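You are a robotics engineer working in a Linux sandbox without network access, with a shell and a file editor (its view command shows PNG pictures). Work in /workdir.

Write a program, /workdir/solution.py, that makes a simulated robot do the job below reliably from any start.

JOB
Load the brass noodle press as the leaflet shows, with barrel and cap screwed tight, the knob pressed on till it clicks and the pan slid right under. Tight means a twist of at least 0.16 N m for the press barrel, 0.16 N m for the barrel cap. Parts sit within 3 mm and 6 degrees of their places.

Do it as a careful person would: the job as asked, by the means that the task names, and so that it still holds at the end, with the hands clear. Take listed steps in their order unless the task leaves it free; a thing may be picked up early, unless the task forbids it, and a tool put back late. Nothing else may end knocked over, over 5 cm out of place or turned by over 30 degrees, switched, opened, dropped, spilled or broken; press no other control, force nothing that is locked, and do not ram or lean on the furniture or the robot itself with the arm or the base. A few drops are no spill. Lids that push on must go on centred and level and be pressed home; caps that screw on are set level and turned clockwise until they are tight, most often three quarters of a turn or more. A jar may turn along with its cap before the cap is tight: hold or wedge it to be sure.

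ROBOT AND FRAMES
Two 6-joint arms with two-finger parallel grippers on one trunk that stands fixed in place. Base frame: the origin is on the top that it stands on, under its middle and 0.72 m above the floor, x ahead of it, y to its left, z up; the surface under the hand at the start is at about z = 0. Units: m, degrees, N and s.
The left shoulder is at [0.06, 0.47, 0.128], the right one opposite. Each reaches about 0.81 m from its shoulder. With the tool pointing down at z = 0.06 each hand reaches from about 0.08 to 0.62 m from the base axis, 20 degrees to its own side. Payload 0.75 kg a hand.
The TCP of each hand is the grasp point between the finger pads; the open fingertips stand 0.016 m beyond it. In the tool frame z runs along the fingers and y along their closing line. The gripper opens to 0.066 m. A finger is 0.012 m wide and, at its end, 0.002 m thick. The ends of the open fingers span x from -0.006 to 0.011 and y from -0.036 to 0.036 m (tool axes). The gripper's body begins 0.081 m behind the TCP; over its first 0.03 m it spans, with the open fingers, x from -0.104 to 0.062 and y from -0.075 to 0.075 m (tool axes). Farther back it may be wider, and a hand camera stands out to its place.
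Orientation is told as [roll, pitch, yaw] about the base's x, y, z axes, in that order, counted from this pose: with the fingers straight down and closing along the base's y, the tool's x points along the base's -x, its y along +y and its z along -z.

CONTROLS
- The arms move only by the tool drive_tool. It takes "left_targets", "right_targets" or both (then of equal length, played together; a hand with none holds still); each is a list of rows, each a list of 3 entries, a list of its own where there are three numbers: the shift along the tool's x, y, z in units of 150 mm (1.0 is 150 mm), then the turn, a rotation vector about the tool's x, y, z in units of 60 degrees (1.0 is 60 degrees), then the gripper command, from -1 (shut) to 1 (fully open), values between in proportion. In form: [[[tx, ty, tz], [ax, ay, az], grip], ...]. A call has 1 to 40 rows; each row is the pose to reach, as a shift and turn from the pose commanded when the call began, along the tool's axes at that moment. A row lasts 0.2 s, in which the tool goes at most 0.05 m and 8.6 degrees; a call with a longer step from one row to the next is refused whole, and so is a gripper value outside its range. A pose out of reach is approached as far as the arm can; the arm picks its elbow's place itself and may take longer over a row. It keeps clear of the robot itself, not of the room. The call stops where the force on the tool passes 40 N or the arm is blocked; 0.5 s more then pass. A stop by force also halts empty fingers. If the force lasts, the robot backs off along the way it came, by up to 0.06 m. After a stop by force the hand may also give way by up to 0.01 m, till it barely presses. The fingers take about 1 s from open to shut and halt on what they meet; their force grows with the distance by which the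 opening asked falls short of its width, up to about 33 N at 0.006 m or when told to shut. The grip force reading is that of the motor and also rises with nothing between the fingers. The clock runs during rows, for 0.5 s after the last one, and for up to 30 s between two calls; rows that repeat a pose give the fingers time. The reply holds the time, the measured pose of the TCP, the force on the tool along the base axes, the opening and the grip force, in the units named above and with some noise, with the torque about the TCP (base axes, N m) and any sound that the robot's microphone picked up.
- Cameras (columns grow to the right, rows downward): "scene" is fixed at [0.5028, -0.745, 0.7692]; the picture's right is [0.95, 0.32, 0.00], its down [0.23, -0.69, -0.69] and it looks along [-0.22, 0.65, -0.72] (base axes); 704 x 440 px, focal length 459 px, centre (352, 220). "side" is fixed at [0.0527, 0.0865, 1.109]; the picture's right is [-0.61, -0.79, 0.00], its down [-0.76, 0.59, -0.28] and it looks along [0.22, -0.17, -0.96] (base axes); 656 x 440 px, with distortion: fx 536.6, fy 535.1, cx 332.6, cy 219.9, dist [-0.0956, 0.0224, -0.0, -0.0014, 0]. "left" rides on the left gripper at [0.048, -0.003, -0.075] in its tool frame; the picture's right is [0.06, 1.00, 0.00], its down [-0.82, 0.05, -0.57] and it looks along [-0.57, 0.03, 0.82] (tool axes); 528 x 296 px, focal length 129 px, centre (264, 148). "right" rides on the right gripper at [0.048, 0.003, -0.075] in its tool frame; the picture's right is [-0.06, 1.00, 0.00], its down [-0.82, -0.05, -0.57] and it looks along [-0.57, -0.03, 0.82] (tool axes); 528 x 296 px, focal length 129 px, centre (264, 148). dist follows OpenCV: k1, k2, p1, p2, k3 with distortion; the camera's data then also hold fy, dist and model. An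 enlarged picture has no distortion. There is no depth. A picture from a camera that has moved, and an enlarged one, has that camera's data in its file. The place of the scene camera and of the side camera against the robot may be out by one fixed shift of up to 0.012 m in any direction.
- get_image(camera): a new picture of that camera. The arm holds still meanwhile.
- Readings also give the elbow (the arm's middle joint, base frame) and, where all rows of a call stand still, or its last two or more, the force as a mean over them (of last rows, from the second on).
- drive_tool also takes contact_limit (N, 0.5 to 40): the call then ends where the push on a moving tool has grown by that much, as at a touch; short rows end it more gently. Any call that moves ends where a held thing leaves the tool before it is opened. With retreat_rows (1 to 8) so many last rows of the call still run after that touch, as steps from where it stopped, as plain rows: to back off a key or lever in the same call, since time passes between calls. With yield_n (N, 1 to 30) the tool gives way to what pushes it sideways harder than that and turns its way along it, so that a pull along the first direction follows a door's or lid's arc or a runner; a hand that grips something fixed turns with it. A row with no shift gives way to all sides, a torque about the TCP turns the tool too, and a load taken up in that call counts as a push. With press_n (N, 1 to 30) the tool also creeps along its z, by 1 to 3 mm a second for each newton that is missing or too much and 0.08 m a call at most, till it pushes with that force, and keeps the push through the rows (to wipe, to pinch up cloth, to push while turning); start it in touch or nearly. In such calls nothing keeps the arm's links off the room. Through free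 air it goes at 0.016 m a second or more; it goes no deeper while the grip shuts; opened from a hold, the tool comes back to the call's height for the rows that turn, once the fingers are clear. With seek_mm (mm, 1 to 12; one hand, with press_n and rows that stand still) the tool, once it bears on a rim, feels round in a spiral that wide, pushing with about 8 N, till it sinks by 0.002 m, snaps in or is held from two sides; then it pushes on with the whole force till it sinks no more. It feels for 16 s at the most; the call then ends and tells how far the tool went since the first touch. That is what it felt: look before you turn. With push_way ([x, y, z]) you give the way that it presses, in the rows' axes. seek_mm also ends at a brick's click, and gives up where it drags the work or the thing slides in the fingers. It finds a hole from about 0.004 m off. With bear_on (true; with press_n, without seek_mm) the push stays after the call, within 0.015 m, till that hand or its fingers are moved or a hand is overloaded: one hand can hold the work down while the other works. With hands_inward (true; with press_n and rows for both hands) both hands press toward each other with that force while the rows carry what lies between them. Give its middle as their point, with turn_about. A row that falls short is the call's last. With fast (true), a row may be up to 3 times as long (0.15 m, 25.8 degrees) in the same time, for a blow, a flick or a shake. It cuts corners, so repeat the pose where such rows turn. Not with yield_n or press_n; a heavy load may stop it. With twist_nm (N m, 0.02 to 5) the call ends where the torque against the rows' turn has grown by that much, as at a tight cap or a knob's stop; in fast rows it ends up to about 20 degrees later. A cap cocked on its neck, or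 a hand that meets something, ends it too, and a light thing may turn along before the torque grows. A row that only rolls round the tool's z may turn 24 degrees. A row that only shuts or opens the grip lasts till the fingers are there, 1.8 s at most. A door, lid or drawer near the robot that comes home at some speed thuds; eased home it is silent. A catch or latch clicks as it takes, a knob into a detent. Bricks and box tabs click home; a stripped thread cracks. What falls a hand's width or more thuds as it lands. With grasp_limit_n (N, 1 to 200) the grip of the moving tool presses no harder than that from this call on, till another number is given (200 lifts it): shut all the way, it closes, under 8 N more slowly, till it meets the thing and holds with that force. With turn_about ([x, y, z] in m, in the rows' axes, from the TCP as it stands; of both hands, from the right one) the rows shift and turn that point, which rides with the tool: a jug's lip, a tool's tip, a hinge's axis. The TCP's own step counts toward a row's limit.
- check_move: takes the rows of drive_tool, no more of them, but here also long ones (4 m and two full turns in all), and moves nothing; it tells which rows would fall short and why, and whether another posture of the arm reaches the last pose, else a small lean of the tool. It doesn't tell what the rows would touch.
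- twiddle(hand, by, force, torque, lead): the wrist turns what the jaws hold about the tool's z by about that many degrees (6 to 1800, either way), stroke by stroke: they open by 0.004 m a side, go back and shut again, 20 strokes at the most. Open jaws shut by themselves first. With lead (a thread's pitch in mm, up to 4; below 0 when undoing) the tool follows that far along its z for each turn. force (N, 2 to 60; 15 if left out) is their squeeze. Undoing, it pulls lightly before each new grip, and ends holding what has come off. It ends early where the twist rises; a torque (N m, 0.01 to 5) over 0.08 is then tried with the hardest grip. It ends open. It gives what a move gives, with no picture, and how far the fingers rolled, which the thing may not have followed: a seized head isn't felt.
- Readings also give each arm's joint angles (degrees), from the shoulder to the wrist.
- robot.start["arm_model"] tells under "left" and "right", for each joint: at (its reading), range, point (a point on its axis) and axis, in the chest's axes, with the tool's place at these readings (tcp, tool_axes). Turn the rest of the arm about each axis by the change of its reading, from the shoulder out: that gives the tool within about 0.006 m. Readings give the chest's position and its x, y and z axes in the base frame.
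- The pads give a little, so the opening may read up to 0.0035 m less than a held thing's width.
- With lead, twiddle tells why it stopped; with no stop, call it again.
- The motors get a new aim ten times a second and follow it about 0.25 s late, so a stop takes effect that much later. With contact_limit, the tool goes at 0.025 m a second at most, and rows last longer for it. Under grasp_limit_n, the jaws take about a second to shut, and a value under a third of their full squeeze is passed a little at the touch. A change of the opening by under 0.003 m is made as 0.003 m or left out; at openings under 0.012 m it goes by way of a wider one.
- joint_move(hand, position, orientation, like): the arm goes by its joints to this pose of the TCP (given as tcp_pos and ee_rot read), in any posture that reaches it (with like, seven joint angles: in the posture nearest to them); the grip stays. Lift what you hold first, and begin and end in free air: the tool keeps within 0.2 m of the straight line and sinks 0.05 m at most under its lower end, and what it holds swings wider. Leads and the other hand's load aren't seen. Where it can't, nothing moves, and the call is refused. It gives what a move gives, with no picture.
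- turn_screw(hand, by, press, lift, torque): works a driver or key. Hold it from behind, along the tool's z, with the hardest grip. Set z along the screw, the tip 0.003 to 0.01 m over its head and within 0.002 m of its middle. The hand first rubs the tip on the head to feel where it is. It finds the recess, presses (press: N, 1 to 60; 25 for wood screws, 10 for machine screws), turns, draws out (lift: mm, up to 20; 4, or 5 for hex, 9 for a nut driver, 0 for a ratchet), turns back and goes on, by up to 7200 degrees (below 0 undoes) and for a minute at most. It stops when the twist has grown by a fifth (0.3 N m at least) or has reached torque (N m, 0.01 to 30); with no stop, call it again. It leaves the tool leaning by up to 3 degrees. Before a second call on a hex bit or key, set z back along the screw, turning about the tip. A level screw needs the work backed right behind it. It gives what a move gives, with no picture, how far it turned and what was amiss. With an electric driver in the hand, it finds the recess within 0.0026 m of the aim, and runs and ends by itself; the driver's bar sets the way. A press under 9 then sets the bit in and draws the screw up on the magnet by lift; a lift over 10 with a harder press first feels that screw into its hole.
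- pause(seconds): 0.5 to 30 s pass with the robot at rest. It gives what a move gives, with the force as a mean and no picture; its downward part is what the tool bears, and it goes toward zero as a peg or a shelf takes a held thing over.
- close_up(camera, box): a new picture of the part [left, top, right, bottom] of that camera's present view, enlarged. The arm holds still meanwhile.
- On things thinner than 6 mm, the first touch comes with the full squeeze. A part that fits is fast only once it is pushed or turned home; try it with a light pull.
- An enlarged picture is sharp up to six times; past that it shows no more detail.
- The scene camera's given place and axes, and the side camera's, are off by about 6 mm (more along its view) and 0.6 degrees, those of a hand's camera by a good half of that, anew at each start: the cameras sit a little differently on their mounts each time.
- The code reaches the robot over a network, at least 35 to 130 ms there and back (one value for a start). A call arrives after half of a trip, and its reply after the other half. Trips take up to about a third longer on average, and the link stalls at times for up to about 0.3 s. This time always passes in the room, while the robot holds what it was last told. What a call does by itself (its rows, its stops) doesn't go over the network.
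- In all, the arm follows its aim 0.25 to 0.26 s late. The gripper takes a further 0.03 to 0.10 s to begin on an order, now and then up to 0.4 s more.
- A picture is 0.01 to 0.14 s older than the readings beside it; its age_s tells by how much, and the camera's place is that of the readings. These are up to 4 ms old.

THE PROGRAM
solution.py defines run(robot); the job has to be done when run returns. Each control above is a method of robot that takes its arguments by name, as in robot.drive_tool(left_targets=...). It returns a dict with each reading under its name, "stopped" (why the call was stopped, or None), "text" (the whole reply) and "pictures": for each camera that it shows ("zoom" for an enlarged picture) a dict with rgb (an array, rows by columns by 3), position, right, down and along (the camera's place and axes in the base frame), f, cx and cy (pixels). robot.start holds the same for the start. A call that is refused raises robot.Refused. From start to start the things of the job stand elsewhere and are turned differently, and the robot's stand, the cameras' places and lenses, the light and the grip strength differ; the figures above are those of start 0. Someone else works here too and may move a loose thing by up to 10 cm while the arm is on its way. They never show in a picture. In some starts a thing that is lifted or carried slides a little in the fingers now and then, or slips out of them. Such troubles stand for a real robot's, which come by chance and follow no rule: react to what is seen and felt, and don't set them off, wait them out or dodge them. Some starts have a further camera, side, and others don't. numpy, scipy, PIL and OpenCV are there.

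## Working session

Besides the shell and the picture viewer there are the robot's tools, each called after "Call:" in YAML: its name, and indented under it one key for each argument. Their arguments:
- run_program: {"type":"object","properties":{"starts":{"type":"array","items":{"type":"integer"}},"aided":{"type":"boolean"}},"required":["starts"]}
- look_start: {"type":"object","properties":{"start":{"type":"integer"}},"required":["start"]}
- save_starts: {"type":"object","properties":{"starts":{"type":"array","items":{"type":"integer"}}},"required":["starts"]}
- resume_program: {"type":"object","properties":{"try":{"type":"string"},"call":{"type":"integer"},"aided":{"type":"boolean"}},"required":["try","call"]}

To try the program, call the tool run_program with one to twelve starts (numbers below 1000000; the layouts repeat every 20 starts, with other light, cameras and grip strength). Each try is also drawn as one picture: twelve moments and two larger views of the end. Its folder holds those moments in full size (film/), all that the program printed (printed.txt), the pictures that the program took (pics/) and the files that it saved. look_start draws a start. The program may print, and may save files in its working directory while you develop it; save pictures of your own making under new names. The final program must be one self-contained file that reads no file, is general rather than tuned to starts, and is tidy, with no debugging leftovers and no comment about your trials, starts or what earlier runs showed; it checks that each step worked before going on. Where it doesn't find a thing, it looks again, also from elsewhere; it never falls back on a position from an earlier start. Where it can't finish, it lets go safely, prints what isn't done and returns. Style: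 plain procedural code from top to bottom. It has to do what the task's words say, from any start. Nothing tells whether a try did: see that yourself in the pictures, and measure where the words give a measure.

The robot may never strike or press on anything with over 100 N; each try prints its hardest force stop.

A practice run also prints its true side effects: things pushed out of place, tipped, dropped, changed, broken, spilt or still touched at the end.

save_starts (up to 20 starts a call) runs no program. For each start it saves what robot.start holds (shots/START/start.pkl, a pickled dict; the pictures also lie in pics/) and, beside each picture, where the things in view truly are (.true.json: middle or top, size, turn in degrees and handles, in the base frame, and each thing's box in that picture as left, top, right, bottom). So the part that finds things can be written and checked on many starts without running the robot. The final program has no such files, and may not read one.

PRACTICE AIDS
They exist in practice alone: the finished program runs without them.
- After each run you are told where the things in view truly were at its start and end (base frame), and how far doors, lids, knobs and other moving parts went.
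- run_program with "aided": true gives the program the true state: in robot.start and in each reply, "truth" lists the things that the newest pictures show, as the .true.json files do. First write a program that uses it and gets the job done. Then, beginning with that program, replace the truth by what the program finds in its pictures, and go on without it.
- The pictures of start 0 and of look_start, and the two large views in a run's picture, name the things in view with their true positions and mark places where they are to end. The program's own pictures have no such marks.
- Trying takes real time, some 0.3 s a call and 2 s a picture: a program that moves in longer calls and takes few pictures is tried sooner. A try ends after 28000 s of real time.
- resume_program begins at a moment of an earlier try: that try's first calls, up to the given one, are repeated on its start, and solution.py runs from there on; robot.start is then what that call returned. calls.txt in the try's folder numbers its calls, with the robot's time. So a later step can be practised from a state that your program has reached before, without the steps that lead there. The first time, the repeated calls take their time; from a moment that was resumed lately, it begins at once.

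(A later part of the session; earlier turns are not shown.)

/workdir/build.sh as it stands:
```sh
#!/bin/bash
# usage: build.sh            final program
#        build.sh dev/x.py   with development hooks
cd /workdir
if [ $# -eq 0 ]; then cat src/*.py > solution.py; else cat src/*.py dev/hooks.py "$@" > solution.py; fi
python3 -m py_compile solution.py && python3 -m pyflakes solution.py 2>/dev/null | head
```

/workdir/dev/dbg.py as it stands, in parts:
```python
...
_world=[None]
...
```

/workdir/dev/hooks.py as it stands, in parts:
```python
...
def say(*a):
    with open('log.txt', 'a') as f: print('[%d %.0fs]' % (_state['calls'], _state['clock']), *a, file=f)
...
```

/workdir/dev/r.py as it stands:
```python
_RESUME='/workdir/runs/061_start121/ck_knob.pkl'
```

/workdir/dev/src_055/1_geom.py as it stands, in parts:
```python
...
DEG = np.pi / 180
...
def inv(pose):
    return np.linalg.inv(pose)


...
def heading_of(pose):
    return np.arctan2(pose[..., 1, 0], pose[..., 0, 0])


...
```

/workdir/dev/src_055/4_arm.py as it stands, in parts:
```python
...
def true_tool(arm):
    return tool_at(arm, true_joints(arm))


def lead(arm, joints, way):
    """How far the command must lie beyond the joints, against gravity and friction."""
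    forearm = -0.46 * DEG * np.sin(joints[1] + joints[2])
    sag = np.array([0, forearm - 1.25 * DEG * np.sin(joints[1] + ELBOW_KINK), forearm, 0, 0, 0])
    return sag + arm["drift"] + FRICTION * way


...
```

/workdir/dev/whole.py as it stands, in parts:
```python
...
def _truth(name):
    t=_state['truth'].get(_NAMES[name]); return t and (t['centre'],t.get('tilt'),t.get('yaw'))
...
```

Call:
run_program:
  starts: [141,161,181,201,221,241,143,144,146,148,154,158]
  aided: true

```text
start 141: the program ran to its end; ended at 886 s after 892 calls; force stops 0; side effects: none; picture: runs/064_start141/film.png
truly, at the start (base frame, m): die cup middle [0.183, 0.201, 0.009], turned 157.0 degrees; pandan dough middle [0.039, -0.082, 0.023], turned -102.0 degrees; piston middle [0.124, 0.083, 0.044], turned 42.0 degrees; catch pan middle [0.332, -0.373, 0.02], turned 180.0 degrees; press barrel middle [0.311, 0.057, 0.026], turned 93.0 degrees; barrel cap middle [0.024, -0.2, 0.009], turned 178.0 degrees; push knob middle [0.14, -0.241, 0.016], turned 57.0 degrees; leaflet middle [0.479, -0.05, 0.133], turned -87.0 degrees; flat dough saucer middle [0.09, 0.25, 0.003], turned -90.0 degrees; colander middle [0.47, 0.39, 0.063], turned -82.0 degrees
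truly, at the end (base frame, m): die cup middle [0.18, -0.05, 0.099], turned 148.0 degrees; pandan dough middle [0.18, -0.05, 0.116], turned -106.0 degrees; piston middle [0.181, -0.05, 0.182], turned 34.0 degrees; catch pan middle [0.152, -0.051, 0.034], turned -90.0 degrees; press barrel middle [0.18, -0.05, 0.13], turned 72.0 degrees; barrel cap middle [0.18, -0.05, 0.169], turned -34.0 degrees; push knob middle [0.181, -0.05, 0.23], turned 72.0 degrees; colander middle [0.47, 0.39, 0.063], turned -82.0 degrees; flat dough saucer middle [0.09, 0.25, 0.003], turned -90.0 degrees
Setback: the cap is not where it was.
The press is loaded.

start 161: the program ran to its end; ended at 857 s after 803 calls; force stops 0; side effects: none; picture: runs/064_start161/film.png
truly, at the start (base frame, m): die cup middle [0.184, 0.201, 0.009], turned 157.0 degrees; pandan dough middle [0.039, -0.082, 0.023], turned -102.0 degrees; piston middle [0.124, 0.083, 0.044], turned 42.0 degrees; catch pan middle [0.332, -0.373, 0.02], turned 180.0 degrees; press barrel middle [0.311, 0.057, 0.026], turned 93.0 degrees; barrel cap middle [0.024, -0.2, 0.009], turned 178.0 degrees; push knob middle [0.14, -0.241, 0.016], turned 57.0 degrees; leaflet middle [0.479, -0.051, 0.133], turned -87.0 degrees; flat dough saucer middle [0.09, 0.25, 0.003], turned -90.0 degrees; colander middle [0.47, 0.39, 0.063], turned -82.0 degrees
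truly, at the end (base frame, m): die cup middle [0.18, -0.05, 0.099], turned 150.0 degrees; pandan dough middle [0.18, -0.05, 0.116], turned -104.0 degrees; piston middle [0.181, -0.05, 0.182], turned 30.0 degrees; catch pan middle [0.152, -0.051, 0.034], turned -90.0 degrees; press barrel middle [0.18, -0.05, 0.13], turned 136.0 degrees; barrel cap middle [0.18, -0.05, 0.169], turned 161.0 degrees; push knob middle [0.181, -0.05, 0.23], turned 68.0 degrees; colander middle [0.47, 0.39, 0.063], turned -82.0 degrees; flat dough saucer middle [0.09, 0.25, 0.003], turned -90.0 degrees
The press is loaded.

start 181: the program ran to its end; ended at 1038 s after 1006 calls; force stops 0; side effects: none; picture: runs/064_start181/film.png
truly, at the start (base frame, m): die cup middle [0.183, 0.201, 0.009], turned 157.0 degrees; pandan dough middle [0.039, -0.082, 0.023], turned -102.0 degrees; piston middle [0.124, 0.083, 0.044], turned 42.0 degrees; catch pan middle [0.332, -0.373, 0.02], turned 180.0 degrees; press barrel middle [0.311, 0.057, 0.026], turned 93.0 degrees; barrel cap middle [0.024, -0.2, 0.009], turned 178.0 degrees; push knob middle [0.14, -0.241, 0.016], turned 57.0 degrees; leaflet middle [0.479, -0.05, 0.133], turned -87.0 degrees; flat dough saucer middle [0.09, 0.25, 0.003], turned -90.0 degrees; colander middle [0.47, 0.39, 0.063], turned -82.0 degrees
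truly, at the end (base frame, m): die cup middle [0.181, -0.05, 0.099], turned 153.0 degrees; pandan dough middle [0.18, -0.05, 0.116], turned -103.0 degrees; piston middle [0.18, -0.05, 0.182], turned 32.0 degrees; catch pan middle [0.152, -0.048, 0.034], turned -90.0 degrees; press barrel middle [0.18, -0.05, 0.13], turned 69.0 degrees; barrel cap middle [0.18, -0.05, 0.169], turned 155.0 degrees; push knob middle [0.18, -0.05, 0.23], turned 55.0 degrees; colander middle [0.47, 0.39, 0.063], turned -82.0 degrees; flat dough saucer middle [0.09, 0.25, 0.003], turned -90.0 degrees
Setback: the pan slipped out of the fingers.
Setback: the pan jams between the legs.
Setback: the pan does not seem to be right under the press.
The press is loaded.

start 201: the program ran to its end; ended at 1309 s after 1320 calls; force stops 0; side effects: none; picture: runs/064_start201/film.png
truly, at the start (base frame, m): die cup middle [0.184, 0.201, 0.009], turned 157.0 degrees; pandan dough middle [0.039, -0.082, 0.023], turned -102.0 degrees; piston middle [0.124, 0.083, 0.044], turned 42.0 degrees; catch pan middle [0.332, -0.373, 0.02], turned 180.0 degrees; press barrel middle [0.311, 0.057, 0.026], turned 93.0 degrees; barrel cap middle [0.024, -0.2, 0.009], turned 178.0 degrees; push knob middle [0.14, -0.241, 0.016], turned 57.0 degrees; leaflet middle [0.479, -0.051, 0.133], turned -87.0 degrees; flat dough saucer middle [0.09, 0.25, 0.003], turned -90.0 degrees; colander middle [0.47, 0.39, 0.063], turned -82.0 degrees
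truly, at the end (base frame, m): die cup middle [0.18, -0.05, 0.099], turned 145.0 degrees; pandan dough middle [0.18, -0.05, 0.116], turned -116.0 degrees; piston middle [0.18, -0.051, 0.182], turned 44.0 degrees; catch pan middle [0.152, -0.049, 0.034], turned -90.0 degrees; press barrel middle [0.18, -0.05, 0.13], turned 79.0 degrees; barrel cap middle [0.18, -0.05, 0.169], turned 160.0 degrees; push knob middle [0.18, -0.051, 0.23], turned 56.0 degrees; colander middle [0.47, 0.39, 0.063], turned -82.0 degrees; flat dough saucer middle [0.09, 0.25, 0.003], turned -90.0 degrees
Setback: the pan jams between the legs.
Setback: the pan jams between the legs.
Setback: the pan jams between the legs.
Setback: the pan does not seem to be right under the press.
The press is loaded.

start 221: the program ran to its end; ended at 965 s after 978 calls; force stops 0; side effects: none; picture: runs/064_start221/film.png
truly, at the start (base frame, m): die cup middle [0.183, 0.201, 0.009], turned 157.0 degrees; pandan dough middle [0.039, -0.082, 0.023], turned -102.0 degrees; piston middle [0.124, 0.083, 0.044], turned 42.0 degrees; catch pan middle [0.332, -0.373, 0.02], turned 180.0 degrees; press barrel middle [0.311, 0.057, 0.026], turned 93.0 degrees; barrel cap middle [0.024, -0.2, 0.009], turned 178.0 degrees; push knob middle [0.14, -0.241, 0.016], turned 57.0 degrees; leaflet middle [0.479, -0.05, 0.133], turned -87.0 degrees; flat dough saucer middle [0.09, 0.25, 0.003], turned -90.0 degrees; colander middle [0.47, 0.39, 0.063], turned -82.0 degrees
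truly, at the end (base frame, m): die cup middle [0.18, -0.05, 0.099], turned 151.0 degrees; pandan dough middle [0.18, -0.05, 0.116], turned -117.0 degrees; piston middle [0.18, -0.051, 0.182], turned 32.0 degrees; catch pan middle [0.152, -0.05, 0.034], turned -90.0 degrees; press barrel middle [0.18, -0.05, 0.13], turned 76.0 degrees; barrel cap middle [0.18, -0.05, 0.169], turned 161.0 degrees; push knob middle [0.18, -0.051, 0.23], turned 60.0 degrees; colander middle [0.47, 0.39, 0.063], turned -82.0 degrees; flat dough saucer middle [0.09, 0.25, 0.003], turned -90.0 degrees
Setback: the pan jams between the legs.
The press is loaded.

start 241: the program ran to its end; ended at 1385 s after 1314 calls; force stops 0; side effects: none; picture: runs/064_start241/film.png
truly, at the start (base frame, m): die cup middle [0.183, 0.201, 0.009], turned 157.0 degrees; pandan dough middle [0.039, -0.082, 0.023], turned -102.0 degrees; piston middle [0.124, 0.083, 0.044], turned 42.0 degrees; catch pan middle [0.332, -0.373, 0.02], turned 180.0 degrees; press barrel middle [0.311, 0.057, 0.026], turned 93.0 degrees; barrel cap middle [0.024, -0.2, 0.009], turned 178.0 degrees; push knob middle [0.14, -0.241, 0.016], turned 57.0 degrees; leaflet middle [0.479, -0.05, 0.133], turned -87.0 degrees; flat dough saucer middle [0.09, 0.25, 0.003], turned -90.0 degrees; colander middle [0.47, 0.39, 0.063], turned -82.0 degrees
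truly, at the end (base frame, m): die cup middle [0.18, -0.05, 0.099], turned 147.0 degrees; pandan dough middle [0.18, -0.051, 0.116], turned -107.0 degrees; piston middle [0.181, -0.05, 0.182], turned 40.0 degrees; catch pan middle [0.152, -0.048, 0.034], turned -90.0 degrees; press barrel middle [0.18, -0.05, 0.13], turned 131.0 degrees; barrel cap middle [0.18, -0.05, 0.169], turned 136.0 degrees; push knob middle [0.181, -0.05, 0.23], turned 64.0 degrees; colander middle [0.47, 0.39, 0.063], turned -82.0 degrees; flat dough saucer middle [0.09, 0.25, 0.003], turned -90.0 degrees
Setback: the pan jams between the legs.
Setback: the pan slipped out of the fingers.
Setback: the pan jams between the legs.
Setback: the pan jams between the legs.
Setback: the pan slipped out of the fingers.
The press is loaded.

start 143: the program ran to its end; ended at 809 s after 811 calls; force stops 0; side effects: none; picture: runs/064_start143/film.png
truly, at the start (base frame, m): die cup middle [0.442, 0.082, 0.009], turned -133.0 degrees; pandan dough middle [0.411, 0.389, 0.023], turned 63.0 degrees; piston middle [0.196, -0.21, 0.044], turned -25.0 degrees; catch pan middle [0.347, -0.259, 0.02], turned -134.0 degrees; press barrel middle [0.333, 0.26, 0.026], turned 15.0 degrees; barrel cap middle [0.321, -0.034, 0.009], turned -140.0 degrees; push knob middle [0.125, -0.097, 0.016], turned 167.0 degrees; flat dough saucer middle [0.24, 0.4, 0.003], turned -90.0 degrees; leaflet middle [0.634, 0.059, 0.133], turned -90.0 degrees
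truly, at the end (base frame, m): die cup middle [0.33, 0.101, 0.099], turned -159.0 degrees; piston middle [0.331, 0.1, 0.182], turned 13.0 degrees; catch pan middle [0.302, 0.099, 0.034], turned -90.0 degrees; press barrel middle [0.33, 0.1, 0.13], turned 149.0 degrees; barrel cap middle [0.33, 0.1, 0.169], turned 115.0 degrees; push knob middle [0.331, 0.1, 0.23], turned -175.0 degrees; flat dough saucer middle [0.24, 0.4, 0.003], turned -90.0 degrees
The press is loaded.

start 144: the program ran to its end; ended at 913 s after 822 calls; force stops 0; side effects: none; picture: runs/064_start144/film.png
truly, at the start (base frame, m): die cup middle [0.128, 0.111, 0.009], turned -25.0 degrees; pandan dough middle [0.195, 0.1, 0.023], turned 5.0 degrees; piston middle [0.514, -0.098, 0.044], turned 40.0 degrees; catch pan middle [0.251, -0.366, 0.02], turned -145.0 degrees; press barrel middle [0.386, 0.139, 0.026], turned -136.0 degrees; barrel cap middle [0.199, -0.11, 0.009], turned 91.0 degrees; push knob middle [0.265, -0.157, 0.016], turned 174.0 degrees; flat dough saucer middle [0.29, 0.25, 0.003], turned -90.0 degrees; leaflet middle [0.686, -0.034, 0.133], turned -92.0 degrees
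truly, at the end (base frame, m): die cup middle [0.38, -0.05, 0.099], turned -31.0 degrees; pandan dough middle [0.38, -0.051, 0.116], turned -28.0 degrees; piston middle [0.38, -0.05, 0.182], turned 75.0 degrees; catch pan middle [0.352, -0.05, 0.034], turned -90.0 degrees; press barrel middle [0.38, -0.05, 0.13], turned 128.0 degrees; barrel cap middle [0.38, -0.05, 0.169], turned 26.0 degrees; push knob middle [0.38, -0.05, 0.23], turned 171.0 degrees; flat dough saucer middle [0.29, 0.25, 0.003], turned -90.0 degrees
Setback: the piston slipped out of the fingers.
The press is loaded.

start 146: the program ran to its end; ended at 985 s after 903 calls; force stops 0; side effects: none; picture: runs/064_start146/film.png
truly, at the start (base frame, m): die cup middle [0.166, -0.054, 0.009], turned -27.0 degrees; pandan dough middle [0.324, 0.391, 0.023], turned 179.0 degrees; piston middle [0.39, 0.116, 0.044], turned 139.0 degrees; catch pan middle [0.366, -0.282, 0.02], turned -136.0 degrees; press barrel middle [0.434, 0.204, 0.026], turned -18.0 degrees; barrel cap middle [0.403, -0.126, 0.009], turned 92.0 degrees; push knob middle [0.097, -0.246, 0.016], turned 90.0 degrees; flat dough saucer middle [0.24, 0.3, 0.003], turned -90.0 degrees; leaflet middle [0.621, 0.03, 0.133], turned -83.0 degrees
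truly, at the end (base frame, m): die cup middle [0.329, 0.0, 0.099], turned -49.0 degrees; pandan dough middle [0.33, 0.0, 0.116], turned 132.0 degrees; piston middle [0.33, 0.0, 0.182], turned 131.0 degrees; catch pan middle [0.302, 0.001, 0.034], turned -90.0 degrees; press barrel middle [0.33, 0.0, 0.13], turned -148.0 degrees; barrel cap middle [0.33, 0.0, 0.169], turned 67.0 degrees; push knob middle [0.33, 0.0, 0.23], turned 145.0 degrees; flat dough saucer middle [0.24, 0.3, 0.003], turned -90.0 degrees
Setback: the barrel slipped out of the fingers.
Setback: the pan slipped out of the fingers.
The press is loaded.

start 148: the program ran to its end; ended at 948 s after 821 calls; force stops 0; side effects: none; picture: runs/064_start148/film.png
truly, at the start (base frame, m): die cup middle [0.063, 0.248, 0.009], turned 101.0 degrees; pandan dough middle [0.347, 0.215, 0.023], turned -84.0 degrees; piston middle [0.389, -0.18, 0.044], turned 87.0 degrees; catch pan middle [0.337, -0.306, 0.02], turned -25.0 degrees; press barrel middle [0.283, 0.259, 0.026], turned 92.0 degrees; barrel cap middle [0.122, -0.202, 0.009], turned -41.0 degrees; push knob middle [0.225, -0.369, 0.016], turned -4.0 degrees; leaflet middle [0.563, -0.106, 0.133], turned -98.0 degrees; flat dough saucer middle [0.19, 0.25, 0.003], turned -90.0 degrees
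truly, at the end (base frame, m): die cup middle [0.28, -0.05, 0.099], turned -154.0 degrees; pandan dough middle [0.28, -0.049, 0.116], turned -103.0 degrees; piston middle [0.28, -0.05, 0.182], turned 108.0 degrees; catch pan middle [0.252, -0.05, 0.034], turned -90.0 degrees; press barrel middle [0.28, -0.05, 0.13], turned 90.0 degrees; barrel cap middle [0.28, -0.05, 0.169], turned -84.0 degrees; push knob middle [0.28, -0.05, 0.23], turned 131.0 degrees; flat dough saucer middle [0.19, 0.25, 0.003], turned -90.0 degrees; colander middle [0.57, 0.39, 0.063], turned -82.0 degrees
Setback: the pan is not where it was.
The press is loaded.

start 154: the program ran to its end; ended at 877 s after 819 calls; force stops 0; side effects: none; picture: runs/064_start154/film.png
truly, at the start (base frame, m): die cup middle [0.274, 0.017, 0.009], turned 178.0 degrees; pandan dough middle [0.465, 0.083, 0.023], turned 20.0 degrees; piston middle [0.204, -0.125, 0.044], turned -91.0 degrees; catch pan middle [0.36, -0.297, 0.02], turned 25.0 degrees; press barrel middle [0.252, 0.11, 0.026], turned -99.0 degrees; barrel cap middle [0.208, -0.012, 0.009], turned 0.0 degrees; push knob middle [0.122, -0.194, 0.016], turned 68.0 degrees; flat dough saucer middle [0.29, 0.25, 0.003], turned -90.0 degrees; leaflet middle [0.658, -0.015, 0.133], turned -99.0 degrees
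truly, at the end (base frame, m): die cup middle [0.381, -0.05, 0.099], turned 94.0 degrees; pandan dough middle [0.38, -0.051, 0.116], turned 12.0 degrees; piston middle [0.38, -0.05, 0.182], turned -96.0 degrees; catch pan middle [0.352, -0.05, 0.034], turned -90.0 degrees; press barrel middle [0.38, -0.05, 0.13], turned -39.0 degrees; barrel cap middle [0.38, -0.05, 0.169], turned -17.0 degrees; push knob middle [0.38, -0.05, 0.23], turned 13.0 degrees; flat dough saucer middle [0.29, 0.25, 0.003], turned -90.0 degrees
Setback: the barrel slipped out of the fingers.
The press is loaded.

start 158: the program ran to its end; ended at 830 s after 844 calls; force stops 0; side effects: none; picture: runs/064_start158/film.png
truly, at the start (base frame, m): die cup middle [0.171, 0.103, 0.009], turned 44.0 degrees; pandan dough middle [0.079, 0.155, 0.023], turned 1.0 degrees; piston middle [0.187, -0.037, 0.044], turned 39.0 degrees; catch pan middle [0.424, -0.401, 0.02], turned -76.0 degrees; press barrel middle [0.42, 0.178, 0.026], turned 74.0 degrees; barrel cap middle [0.201, -0.2, 0.009], turned 164.0 degrees; push knob middle [0.297, -0.16, 0.016], turned -103.0 degrees; flat dough saucer middle [0.24, 0.3, 0.003], turned -90.0 degrees; leaflet middle [0.612, 0.0, 0.133], turned -92.0 degrees
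truly, at the end (base frame, m): die cup middle [0.33, 0.0, 0.099], turned 61.0 degrees; pandan dough middle [0.33, 0.0, 0.116], turned 30.0 degrees; piston middle [0.33, 0.0, 0.182], turned 17.0 degrees; catch pan middle [0.302, 0.0, 0.034], turned -90.0 degrees; press barrel middle [0.33, 0.0, 0.13], turned -168.0 degrees; barrel cap middle [0.33, 0.0, 0.169], turned 67.0 degrees; push knob middle [0.33, 0.0, 0.23], turned -121.0 degrees; flat dough saucer middle [0.24, 0.3, 0.003], turned -90.0 degrees
The press is loaded.
```

```bash
cd /workdir && for s in 141 161 181 201 221 241; do echo "=== $s"; grep -h "SURVEY" runs/064_start$s/log.txt | head -1 | sed -E 's/.*stand/stand/'; sed -n '/===== pan/,$p' runs/064_start$s/log.txt | awk '/RESYNC/{ if (!r) print; r=1; next} /out of reach/{next} / fit |creep/{next} {r=0; print}' | sed -E "s/\['.*//; s/ +/ /g" | cut -c1-150 | head -42; done
```

```text
=== 141
stand [183.24 -52.15]
[731 749s] ===== pan cpu 106
[732 753s] PLAN pan right 13 -45.0 None 0.2s
[752 770s] GRASP pan right opening 13.4 est [ 148.91 -323.12 18.46] truth ([0.332, -0.374, 0.02], 0, 180.0) tilt 15
[755 780s] RESYNC right [-0.19 1.75 -2.15 -0.19 0.25 -0.07] [-0.8 -5.1 -1.1] at [ 1.33 -114.46 81.03] 
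[758 780s] AIM pan views 2 est [-139.56 -51.85 67.68] 1.5 true [-141. -53. 67.] 1 rod 
[759 781s] RESYNC right [ 0.28 0.07 0.91 -0.6 -1.18 0.55] [ 0.8 -6.2 -1.7] at [ 3.83 -99.04 66.34] 
[766 784s] AIM pan views 2 est [-135.39 -41.57 51.82] 0.6 true [-137. -43. 51.] 1 rod 
[774 788s] AIM pan views 2 est [-135.88 -40.45 41.76] 0.9 true [-138. -42. 41.] 1 rod 
[791 799s] AIM pan views 3 est [-79.38 0.77 38.05] 0.5 true [-81. 0. 37.] 2 rod 
[819 824s] GRASP pan right opening 13.4 est [-74.23 -3.22 32.8 ] truth ([0.105, -0.054, 0.034], 0, -88.0) tilt 1
[822 824s] AIM pan views 3 est [-74.77 -3.94 31.92] 0.7 true [-75. -4. 34.] 0 rod 
[852 849s] GRASP pan right opening 13.4 est [-51.66 0.38 33.66] truth ([0.127, -0.051, 0.034], 0, -90.0) tilt 8
[855 849s] AIM pan views 3 est [-52.2 -1.1 32.06] 0.3 true [-53. -1. 34.] 0 rod 
[865 855s] AIM pan views 3 est [-28.84 0.23 34.82] 1.5 true [-29. 0. 36.] 0 rod 
[869 858s] AIM pan views 3 est [-26.99 -1.25 40.9 ] 0.8 true [-28. -2. 41.] 1 rod 
[882 869s] push [0. 0. 0.] read [-0.1, -0.4, -2.8] None z 51.6
[885 872s] push [ 3. -0. 0.] read [-9.2, 2.1, -1.4] None z 52.1
[886 874s] push [0. 0. 0.] read [0.7, 0.9, -0.8] None z 52.2
[891 876s] INSPECT pan True [-2.54 0.39 14.13] 0.0 truth ([0.152, -0.051, 0.034], 0, -90.0)
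[891 876s] DONE pan truth ([0.152, -0.051, 0.034], 0, -90.0)
[891 876s] checkpoint pan
[892 886s] PRINT The press is loaded.
[892 886s] END cpu 124
=== 161
stand [183.86 -51.64]
[654 716s] ===== pan cpu 78
[655 721s] PLAN pan right 13 -45.0 None 0.2s
[675 739s] GRASP pan right opening 13.3 est [ 148.41 -323.31 18.39] truth ([0.332, -0.373, 0.02], 0, 180.0) tilt 15
[680 749s] AIM pan views 2 est [-138.79 -44.14 69.64] 0.4 true [-138. -45. 70.] 1 rod 
[683 750s] AIM pan views 2 est [-137.42 -42.96 52.47] 1.5 true [-137. -45. 52.] 0 rod 
[686 752s] AIM pan views 2 est [-138.71 -46.12 44.96] 0.9 true [-138. -47. 44.] 1 rod 
[706 767s] AIM pan views 2 est [-83.55 0.44 39.22] 0.5 true [-83. -1. 39.] 0 rod 
[735 794s] GRASP pan right opening 13.3 est [-65.65 -0.48 33.95] truth ([0.114, -0.051, 0.034], 0, -87.0) tilt 3
[737 794s] AIM pan views 2 est [-65.75 -1.08 31.32] 0.9 true [-66. -1. 34.] 0 rod 
[766 820s] GRASP pan right opening 13.3 est [-54.54 2.03 35.32] truth ([0.127, -0.049, 0.034], 0, -90.0) tilt 7
[768 820s] AIM pan views 2 est [-55.1 0.82 33.27] 0.9 true [-53. 1. 34.] 0 rod 
[781 829s] AIM pan views 2 est [-27.74 1.38 36.83] 2.3 true [-28. 1. 34.] 0 rod 
[784 831s] AIM pan views 2 est [-26.78 -0.5 40.96] 0.5 true [-28. -1. 39.] 2 rod 
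[794 840s] push [0. 0. 0.] read [-0.7, 3.2, -1.8] None z 53.2
[797 844s] push [ 3. -0.01 0. ] read [-8.2, -0.9, -0.3] None z 53.0
[798 845s] push [0. 0. 0.] read [-0.5, -0.1, -0.1] None z 53.0
[802 848s] INSPECT pan True [-2.73 -0.09 14.08] 0.0 truth ([0.152, -0.051, 0.034], 0, -90.0)
[802 848s] DONE pan truth ([0.152, -0.051, 0.034], 0, -90.0)
[802 848s] checkpoint pan
[803 857s] PRINT The press is loaded.
[803 857s] END cpu 93
=== 181
stand [183.59 -52.4 ]
[655 682s] ===== pan cpu 74
[656 687s] PLAN pan right 13 -45.0 None 0.2s
[676 704s] GRASP pan right opening 13.3 est [ 149.15 -323.57 19.13] truth ([0.333, -0.374, 0.02], 0, 180.0) tilt 14
[677 707s] <drive_tool> stopped in row 7 (right hand): the held thing left the tool; the commanded pose is now the measured one STOPPED keys=[]
[677 707s] RESYNC right [ 0.22 -0.64 -0.08 -0.58 -0.12 0.84] [0.6 0. 1. ] at [ 334.53 -333.63 77.59] 
[677 707s] PRINT Setback: the pan slipped out of the fingers.
[678 708s] push [0. 0. 0.] read [0.6, 0.2, 0.5] None z 77.5
[699 737s] SURVEY {'pan': ([338.0, -396.0, 20.0], 0)} stand [183.59 -52.4 ]
[699 737s] PLAN pan right 13 -45.0 None 0.2s
[719 758s] GRASP pan right opening 13.3 est [ 153.36 -320.72 19.25] truth ([0.337, -0.371, 0.02], 0, 180.0) tilt 14
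[724 768s] AIM pan views 2 est [-138.18 -46.06 70.18] 0.7 true [-139. -48. 70.] 0 rod 
[727 769s] AIM pan views 2 est [-136.64 -42.59 51.73] 0.9 true [-137. -44. 51.] 0 rod 
[730 770s] AIM pan views 2 est [-135.66 -41.42 43.75] 0.6 true [-136. -43. 43.] 1 rod 
[744 782s] push [0. 0. 0.] read [0.6, -0.6, 1.3] None z 58.8
[747 785s] AIM pan views 2 est [-134.37 -40.32 45.13] 1.1 true [-135. -42. 45.] 1 rod 
[750 786s] AIM pan views 2 est [-135.2 -45.76 42.91] 1.0 true [-136. -47. 42.] 1 rod 
[759 794s] push [0. 0. 0.] read [0.1, 3.1, -1.5] None z 60.1
[762 796s] AIM pan views 2 est [-132.86 -46.15 40.85] 0.4 true [-134. -48. 40.] 1 rod 
[766 798s] AIM pan views 2 est [-138.22 -37.94 43.57] 0.6 true [-139. -40. 43.] 1 rod 
[778 808s] push [0. 0. 0.] read [0.5, 0.5, -1.5] None z 58.6
[779 811s] PRINT Setback: the pan jams between the legs.
[780 812s] push [0. 0. 0.] read [-0.5, 0.7, -3.4] None z 59.1
[804 845s] RESYNC right [ 2.18 -0.72 0.48 -1.17 -0.2 1.89] [1. 2.3 3.9] at [ 200.32 -402.07 299.65] 
[811 852s] SURVEY {'pan': ([243.0, -261.0, 21.0], 0)} stand [183.59 -52.4 ]
[811 852s] PLAN pan right 13 -45.0 None 0.2s
[830 875s] GRASP pan right opening 13.3 est [ 34.83 -208.13 19.97] truth ([0.217, -0.258, 0.02], 0, -89.0) tilt 15
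[835 883s] AIM pan views 2 est [-138.59 -44. 58.2 ] 3.5 true [-140. -45. 58.] 3 rod 
[842 888s] AIM pan views 2 est [-140.14 -45.72 54.59] 0.5 true [-141. -47. 55.] 1 rod 
[847 891s] AIM pan views 2 est [-136.98 -41.67 43.59] 0.6 true [-138. -43. 44.] 1 rod 
[863 902s] AIM pan views 2 est [-80.63 -1.08 38.29] 0.6 true [-82. -3. 38.] 1 rod 
[888 925s] GRASP pan right opening 13.3 est [-77.72 1.51 32.48] truth ([0.101, -0.05, 0.034], 0, -88.0) tilt 1
[890 925s] AIM pan views 2 est [-78.48 0.04 31.94] 1.0 true [-79. 0. 34.] 0 rod 
[919 949s] GRASP pan right opening 13.3 est [-51.53 2.31 33.88] truth ([0.127, -0.048, 0.034], 0, -89.0) tilt 15
[921 949s] AIM pan views 2 est [-52.41 1.59 31.52] 1.2 true [-53. 2. 34.] 0 rod 
[929 955s] AIM pan views 2 est [-27.69 2.19 35.12] 0.8 true [-29. 2. 36.] 1 rod 
[932 956s] AIM pan views 2 est [-27.61 -1.86 40.65] 0.7 true [-28. -2. 42.] 1 rod 
[942 965s] push [0. 0. 0.] read [-0.3, 2.0, -2.3] None z 49.8
[945 968s] push [ 3. -0.01 0. ] read [-8.7, -0.6, -1.7] None z 51.5
[946 970s] push [0. 0. 0.] read [0.0, -2.4, 0.5] None z 51.7
[950 972s] INSPECT pan True [-2.73 -2.77 14.32] 0.0 truth ([0.152, -0.053, 0.034], 0, -90.0)
[950 972s] PRINT Setback: the pan does not seem to be right under the press.
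[951 974s] push [0. 0. 0.] read [0.4, 3.8, 1.5] None z 86.5
=== 201
stand [182.25 -51.32]
[694 714s] ===== pan cpu 102
[695 718s] PLAN pan right 14 -37.5 None 0.2s
[715 735s] GRASP pan right opening 13.5 est [ 148.55 -323.44 18.69] truth ([0.331, -0.373, 0.02], 0, 180.0) tilt 7
[721 744s] AIM pan views 3 est [-136.75 -44.56 69.29] 1.6 true [-137. -45. 70.] 1 rod 
[725 746s] AIM pan views 3 est [-135.82 -42.72 51.6 ] 1.0 true [-136. -43. 52.] 1 rod 
[729 747s] AIM pan views 3 est [-136.87 -43. 44.53] 0.7 true [-137. -44. 45.] 1 rod 
[737 754s] RESYNC right [-0.77 1.8 -1.99 0.33 0.57 3.09] [ 0.1 -6.9 -2.3] at [ 31.21 -92.64 57.71] 
[742 758s] push [0. 0. 0.] read [0.1, -5.1, -1.6] None z 57.8
[746 760s] AIM pan views 3 est [-136.76 -40.68 39.75] 1.6 true [-137. -42. 39.] 4 rod 
[752 764s] AIM pan views 3 est [-136.03 -47.95 43.03] 0.2 true [-136. -49. 43.] 1 rod 
[761 772s] push [0. 0. 0.] read [0.6, -2.0, -1.4] None z 58.0
[765 774s] AIM pan views 3 est [-135.64 -47.18 38.86] 0.9 true [-136. -48. 39.] 2 rod 
[772 778s] AIM pan views 3 est [-136.06 -40.82 42.46] 0.3 true [-136. -42. 42.] 1 rod 
[782 786s] RESYNC right [-0.86 1.87 -2.34 -0.01 0.38 3.09] [ 0.9 -6.8 -1.8] at [ 29.19 -90.86 60.51] 
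[787 790s] push [0. 0. 0.] read [-0.1, -4.3, -0.6] None z 60.6
[788 793s] PRINT Setback: the pan jams between the legs.
[789 794s] push [0. 0. 0.] read [1.2, -5.9, -3.0] None z 49.9
[822 840s] SURVEY {'pan': ([241.0, -259.0, 19.0], 0)} stand [182.25 -51.32]
[822 840s] PLAN pan right 14 -37.5 None 0.2s
[843 867s] GRASP pan right opening 13.5 est [ 33.16 -208.25 19.08] truth ([0.215, -0.258, 0.02], 0, -90.0) tilt 7
[849 876s] AIM pan views 3 est [-140.5 -47.46 65.68] 2.0 true [-140. -49. 65.] 4 rod 
[857 881s] AIM pan views 3 est [-134.87 -43.25 50.36] 1.0 true [-135. -45. 50.] 2 rod 
[865 886s] AIM pan views 3 est [-136.83 -45.56 40.6 ] 0.3 true [-137. -47. 41.] 1 rod 
[873 892s] RESYNC right [-0.6 2.16 -1.87 0.13 0.31 2.55] [ 1.2 -6.4 -1.9] at [ 34.09 -88.96 62.23] 
[882 900s] push [0. 0. 0.] read [0.5, -3.9, -1.8] None z 62.4
[886 902s] AIM pan views 3 est [-137.11 -44.79 37. ] 0.7 true [-137. -46. 37.] 1 rod 
[892 906s] AIM pan views 3 est [-135.44 -46.54 43.59] 0.5 true [-136. -48. 43.] 0 rod 
[901 914s] push [0. 0. 0.] read [1.0, -3.9, -2.4] None z 59.4
[905 916s] AIM pan views 3 est [-135.72 -47.24 39.9 ] 0.5 true [-136. -48. 39.] 1 rod 
[913 920s] AIM pan views 3 est [-136.8 -38.09 42.54] 0.7 true [-137. -39. 42.] 1 rod 
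[922 928s] RESYNC right [-0.87 1.82 -2.11 0.02 0.46 3.52] [ 1.2 -7. -2.6] at [ 29.66 -91.46 60.81] 
[927 932s] push [0. 0. 0.] read [-0.6, -4.5, -1.9] None z 61.1
[928 935s] PRINT Setback: the pan jams between the legs.
[929 936s] push [0. 0. 0.] read [-0.6, 3.7, -0.5] None z 56.3
[963 977s] SURVEY {'pan': ([241.0, -258.0, 20.0], 0)} stand [182.25 -51.32]
[963 977s] PLAN pan right 14 -37.5 None 0.2s
[984 1004s] GRASP pan right opening 13.5 est [ 34.06 -209.1 19.47] truth ([0.216, -0.259, 0.02], 0, -89.0) tilt 7
[990 1012s] AIM pan views 3 est [-140.54 -45.27 64.62] 2.4 true [-140. -47. 63.] 4 rod 
[998 1017s] AIM pan views 3 est [-137.13 -44.27 49.33] 1.1 true [-137. -46. 49.] 2 rod 
[1002 1019s] AIM pan views 3 est [-136.47 -42.31 45.58] 0.7 true [-137. -44. 46.] 1 rod 
[1010 1026s] RESYNC right [-0.53 1.37 -1.04 0.28 0.17 1.53] [ 0.3 -6.6 -1.6] at [ 31.7 -89.89 61.4 ] 
[1015 1030s] push [0. 0. 0.] read [-0.1, -4.4, -1.1] None z 61.3
=== 221
stand [178.85 -51.85]
[688 696s] ===== pan cpu 98
[689 701s] PLAN pan right 14 -37.5 None 0.2s
[709 717s] GRASP pan right opening 13.3 est [ 149. -322.24 19.83] truth ([0.331, -0.373, 0.02], 0, -180.0) tilt 6
[715 726s] AIM pan views 3 est [-138.93 -46.49 64.36] 7.5 true [-138. -45. 65.] 5 rod 
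[723 731s] AIM pan views 3 est [-138.31 -43.79 47.7 ] 0.9 true [-138. -43. 47.] 2 rod 
[731 736s] AIM pan views 3 est [-136.57 -46.79 41.07] 0.5 true [-137. -46. 41.] 3 rod 
[739 743s] RESYNC right [-0.61 1.87 -2.01 0.13 0.75 2.32] [ 0. -5.8 -1.4] at [ 28.18 -93.88 57.14] 
[744 747s] push [0. 0. 0.] read [-0.9, -5.8, -1.6] None z 57.8
[748 749s] AIM pan views 3 est [-136.68 -46.94 38.27] 1.0 true [-137. -46. 38.] 3 rod 
[753 751s] AIM pan views 3 est [-136.72 -45.48 39.58] 0.2 true [-137. -45. 39.] 4 rod 
[762 759s] RESYNC right [-0.81 1.76 -2.22 0.24 0.62 2.51] [ 0.3 -6.3 -2.2] at [ 29.89 -94.5 53.92] 
[767 763s] push [0. 0. 0.] read [0.1, -4.8, -0.5] None z 54.0
[768 765s] RESYNC right [ 0.72 0.08 -0.03 0.01 -0.03 2.88] [ 1.5 -6.8 -1.9] at [ 4.37 -105.1 48.51] 
[771 765s] AIM pan views 3 est [-133.29 -42.07 36.19] 0.2 true [-133. -41. 36.] 3 rod 
[772 766s] RESYNC right [ 1. 1.37 -2.16 -0.24 1.15 3.26] [ 1.1 -5.7 -2.1] at [ 4.27 -104.9 48.71] 
[780 770s] AIM pan views 3 est [-133.52 -41.18 36.77] 0.2 true [-133. -40. 36.] 3 rod 
[781 772s] RESYNC right [ 0.65 0.46 -1.26 -0.13 0.87 2.4 ] [ 0.3 -2.6 0.5] at [ 4.17 -104.1 48.91] 
[791 779s] push [0. 0. 0.] read [1.2, -2.3, -1.5] None z 48.7
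[792 780s] PRINT Setback: the pan jams between the legs.
[793 782s] push [0. 0. 0.] read [1.2, -5.7, -1.7] None z 48.7
[826 827s] SURVEY {'pan': ([242.0, -258.0, 20.0], 0)} stand [178.85 -51.85]
[826 827s] PLAN pan right 14 -37.5 None 0.2s
[846 852s] GRASP pan right opening 13.3 est [ 38.82 -208.02 19.55] truth ([0.22, -0.258, 0.02], 0, -89.0) tilt 6
[852 860s] AIM pan views 3 est [-139.28 -46.64 66.04] 0.3 true [-140. -46. 65.] 1 rod 
[860 865s] AIM pan views 3 est [-135.55 -47.7 48.4 ] 0.5 true [-136. -47. 48.] 2 rod 
[864 866s] AIM pan views 3 est [-136.31 -46.05 42.36] 0.9 true [-137. -46. 42.] 1 rod 
[883 879s] AIM pan views 3 est [-80.82 -2.26 38.94] 0.7 true [-81. -2. 38.] 1 rod 
[909 904s] GRASP pan right opening 13.3 est [-76.75 -1.96 35.03] truth ([0.103, -0.054, 0.034], 0, -88.0) tilt 0
[912 904s] AIM pan views 3 est [-77.45 -3.16 33.25] 1.5 true [-77. -4. 34.] 0 rod 
[943 931s] GRASP pan right opening 13.3 est [-46.56 -0.09 35.42] truth ([0.132, -0.05, 0.034], 0, -91.0) tilt 9
[946 931s] AIM pan views 3 est [-46.31 -0.16 33.8 ] 1.5 true [-48. 0. 34.] 0 rod 
[956 938s] AIM pan views 3 est [-28.59 0.73 35.16] 0.1 true [-30. 2. 35.] 0 rod 
[960 940s] AIM pan views 3 est [-27.52 -0.58 40.79] 0.3 true [-29. -1. 41.] 0 rod 
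[968 947s] push [0. 0. 0.] read [0.0, 2.3, -1.5] None z 53.3
[971 951s] push [3. 0.01 0. ] read [-6.4, -3.0, -1.1] None z 54.0
[972 952s] push [0. 0. 0.] read [-0.7, 4.8, 0.0] None z 54.1
[977 955s] INSPECT pan True [-3.2 0.93 14.11] 0.0 truth ([0.152, -0.05, 0.034], 0, -90.0)
[977 955s] DONE pan truth ([0.152, -0.05, 0.034], 0, -90.0)
[977 955s] checkpoint pan
[978 965s] PRINT The press is loaded.
[978 965s] END cpu 135
=== 241
stand [184.72 -53.17]
[682 742s] ===== pan cpu 97
[683 747s] PLAN pan right 14 -37.5 None 0.2s
[704 766s] GRASP pan right opening 13.3 est [ 147.84 -323.74 19.18] truth ([0.333, -0.373, 0.02], 0, 180.0) tilt 6
[710 775s] AIM pan views 3 est [-140.15 -47.97 67.67] 0.9 true [-141. -50. 68.] 0 rod 
[714 777s] AIM pan views 3 est [-138.38 -43.16 53.19] 0.2 true [-140. -45. 53.] 1 rod 
[722 782s] AIM pan views 3 est [-134.7 -42.96 44.26] 0.7 true [-136. -45. 43.] 1 rod 
[729 789s] RESYNC right [-0.65 1.53 -1.57 0.21 -0.06 2.02] [-1. -5.8 -0.9] at [ 31.01 -94.49 58.43] 
[738 797s] push [0. 0. 0.] read [0.1, -3.9, -1.2] None z 58.4
[742 799s] AIM pan views 3 est [-134.24 -42.82 38.29] 0.2 true [-135. -45. 38.] 1 rod 
[747 802s] AIM pan views 3 est [-135.35 -46.15 45.64] 0.7 true [-136. -48. 46.] 1 rod 
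[756 810s] RESYNC right [-1.21 1.53 -1.88 0.35 0.63 4.52] [-0.6 -5. -1.1] at [ 32.51 -93. 56.95] 
[761 814s] push [0. 0. 0.] read [-0.4, 1.0, -0.1] None z 56.6
[765 816s] AIM pan views 3 est [-131.96 -47.59 41.25] 2.1 true [-133. -49. 40.] 4 rod 
[773 822s] AIM pan views 3 est [-135.98 -38.88 43.27] 0.7 true [-138. -41. 42.] 2 rod 
[779 828s] RESYNC right [ 0.25 1. -1.44 -0.46 -0.22 0.72] [-0.2 -6.3 -1.5] at [ 27.68 -93.57 61.33] 
[784 832s] push [0. 0. 0.] read [1.5, -5.4, -1.5] None z 61.5
[785 834s] RESYNC right [ 0.83 0.71 -0.61 0.64 0.88 6.06] [ 0. -0.2 -0.2] at [ 14. -99.2 54.95] 
[785 834s] PRINT Setback: the pan jams between the legs.
[786 835s] push [0. 0. 0.] read [-0.3, 0.1, -0.3] None z 54.9
[819 883s] SURVEY {'pan': ([241.0, -259.0, 20.0], 0)} stand [184.72 -53.17]
[819 883s] PLAN pan right 14 -37.5 None 0.2s
[840 911s] GRASP pan right opening 13.3 est [ 32.61 -206.63 19.47] truth ([0.215, -0.257, 0.02], 0, -90.0) tilt 7
[846 920s] AIM pan views 3 est [-139.25 -45.25 63.04] 3.5 true [-140. -47. 62.] 5 rod 
[854 926s] AIM pan views 3 est [-135.98 -45.97 50.42] 0.8 true [-138. -48. 50.] 2 rod 
[858 928s] AIM pan views 3 est [-134.1 -40.54 45.75] 1.7 true [-143. -50. 25.] 11 rod 
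[859 929s] <drive_tool> stopped in row 1 (right hand): the held thing left the tool; the commanded pose is now the measured one STOPPED keys=[]
[859 929s] RESYNC right [ 0.04 0.72 0.59 1.24 0.22 -0.71] [0.2 0.9 2.8] at [ 2.73 -105.55 58.25] 
[859 929s] PRINT Setback: the pan slipped out of the fingers.
[860 930s] push [0. 0. 0.] read [-0.2, 0.5, -0.9] None z 58.3
[884 958s] SURVEY {'pan': ([64.0, -104.0, 20.0], 0)} stand [184.72 -53.17]
[884 958s] PLAN pan right 14 -37.5 None 0.3s
[905 988s] GRASP pan right opening 13.3 est [-143.44 -49.01 22.25] truth ([0.037, -0.1, 0.025], 11, -79.0) tilt 5
[911 991s] AIM pan views 3 est [-137. -44.13 67.65] 1.1 true [-137. -44. 70.] 8 rod 
[915 993s] AIM pan views 3 est [-138.07 -41.88 50.59] 1.1 true [-138. -42. 52.] 6 rod 
[919 995s] AIM pan views 3 est [-137.5 -40.59 44.21] 1.6 true [-137. -41. 46.] 4 rod 
[930 1005s] push [0. 0. 0.] read [0.7, 1.9, -0.7] None z 63.3
[934 1007s] AIM pan views 3 est [-138.67 -41.99 46.07] 2.2 true [-139. -43. 48.] 4 rod 
[941 1011s] AIM pan views 3 est [-138.26 -45.86 44.19] 0.7 true [-137. -47. 46.] 2 rod 
[951 1021s] push [0. 0. 0.] read [0.1, 2.0, -3.2] None z 64.4
[955 1023s] AIM pan views 3 est [-140.44 -46.92 45.1 ] 0.8 true [-139. -48. 48.] 2 rod 
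[960 1026s] AIM pan views 2 est [-139.99 -35.39 45.76] 0.3 true [-139. -36. 48.] 1 rod 
[966 1032s] RESYNC right [-1.14 1.55 -1.45 0.3 -0.61 3.41] [-1.3 -8.6 -0.2] at [ 25.64 -93.36 63.67] 
```

```bash
cd /workdir && cat > dev/x3.py <<'E'
_mu=make_up
def make_up(arm,goal):
    _mu(arm,goal)
    if arm['held'] and arm['held'][0]=='pan':
        S=_world[0]['things']['stand']; P=inv(S)@true_tool(arm)@arm['held'][1]; G=inv(S)@goal@arm['held'][1]
        r=arm['robot'].get_image(camera='scene') if _PICS else None
        say('     MU goal',np.r_[G[:3,3]*1000,heading_of(G)/DEG].round(1),'at',np.r_[P[:3,3]*1000,heading_of(P)/DEG].round(1),'F',arm['force'],'lag',((arm['command']-arm['read']-lead(arm,arm['read'],0))/DEG).round(1),_truth('pan') if _PICS else '')
_PICS=True
E
grep -h "checkpoint knob" runs/064_start{181,201,221,241}/log.txt; echo "_RESUME='/workdir/runs/064_start181/ck_knob.pkl'" > dev/r.py && ./build.sh dev/dbg.py dev/whole.py dev/x3.py dev/r.py
```

```text
[655 682s] checkpoint knob
[694 714s] checkpoint knob
[688 696s] checkpoint knob
[682 742s] checkpoint knob
```

Call:
resume_program:
  try: "064_start181"
  call: 655
  aided: true

```text
start 181: the program ran to its end; ended at 869 s after 229 calls; force stops 0; side effects: none; picture: runs/065_start181/film.png
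truly, at the start (base frame, m): die cup middle [0.183, 0.201, 0.009], turned 157.0 degrees; pandan dough middle [0.039, -0.082, 0.023], turned -102.0 degrees; piston middle [0.124, 0.083, 0.044], turned 42.0 degrees; catch pan middle [0.332, -0.373, 0.02], turned 180.0 degrees; press barrel middle [0.311, 0.057, 0.026], turned 93.0 degrees; barrel cap middle [0.024, -0.2, 0.009], turned 178.0 degrees; push knob middle [0.14, -0.241, 0.016], turned 57.0 degrees; leaflet middle [0.479, -0.05, 0.133], turned -87.0 degrees; flat dough saucer middle [0.09, 0.25, 0.003], turned -90.0 degrees; colander middle [0.47, 0.39, 0.063], turned -82.0 degrees
truly, at the end (base frame, m): die cup middle [0.181, -0.05, 0.099], turned 153.0 degrees; pandan dough middle [0.18, -0.05, 0.116], turned -103.0 degrees; piston middle [0.18, -0.05, 0.182], turned 32.0 degrees; catch pan middle [0.152, -0.051, 0.034], turned -91.0 degrees; press barrel middle [0.18, -0.05, 0.13], turned 69.0 degrees; barrel cap middle [0.18, -0.05, 0.169], turned 155.0 degrees; push knob middle [0.18, -0.05, 0.23], turned 55.0 degrees; colander middle [0.47, 0.39, 0.063], turned -82.0 degrees; flat dough saucer middle [0.09, 0.25, 0.003], turned -90.0 degrees
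Setback: the pan slipped out of the fingers.
The press is loaded.
```

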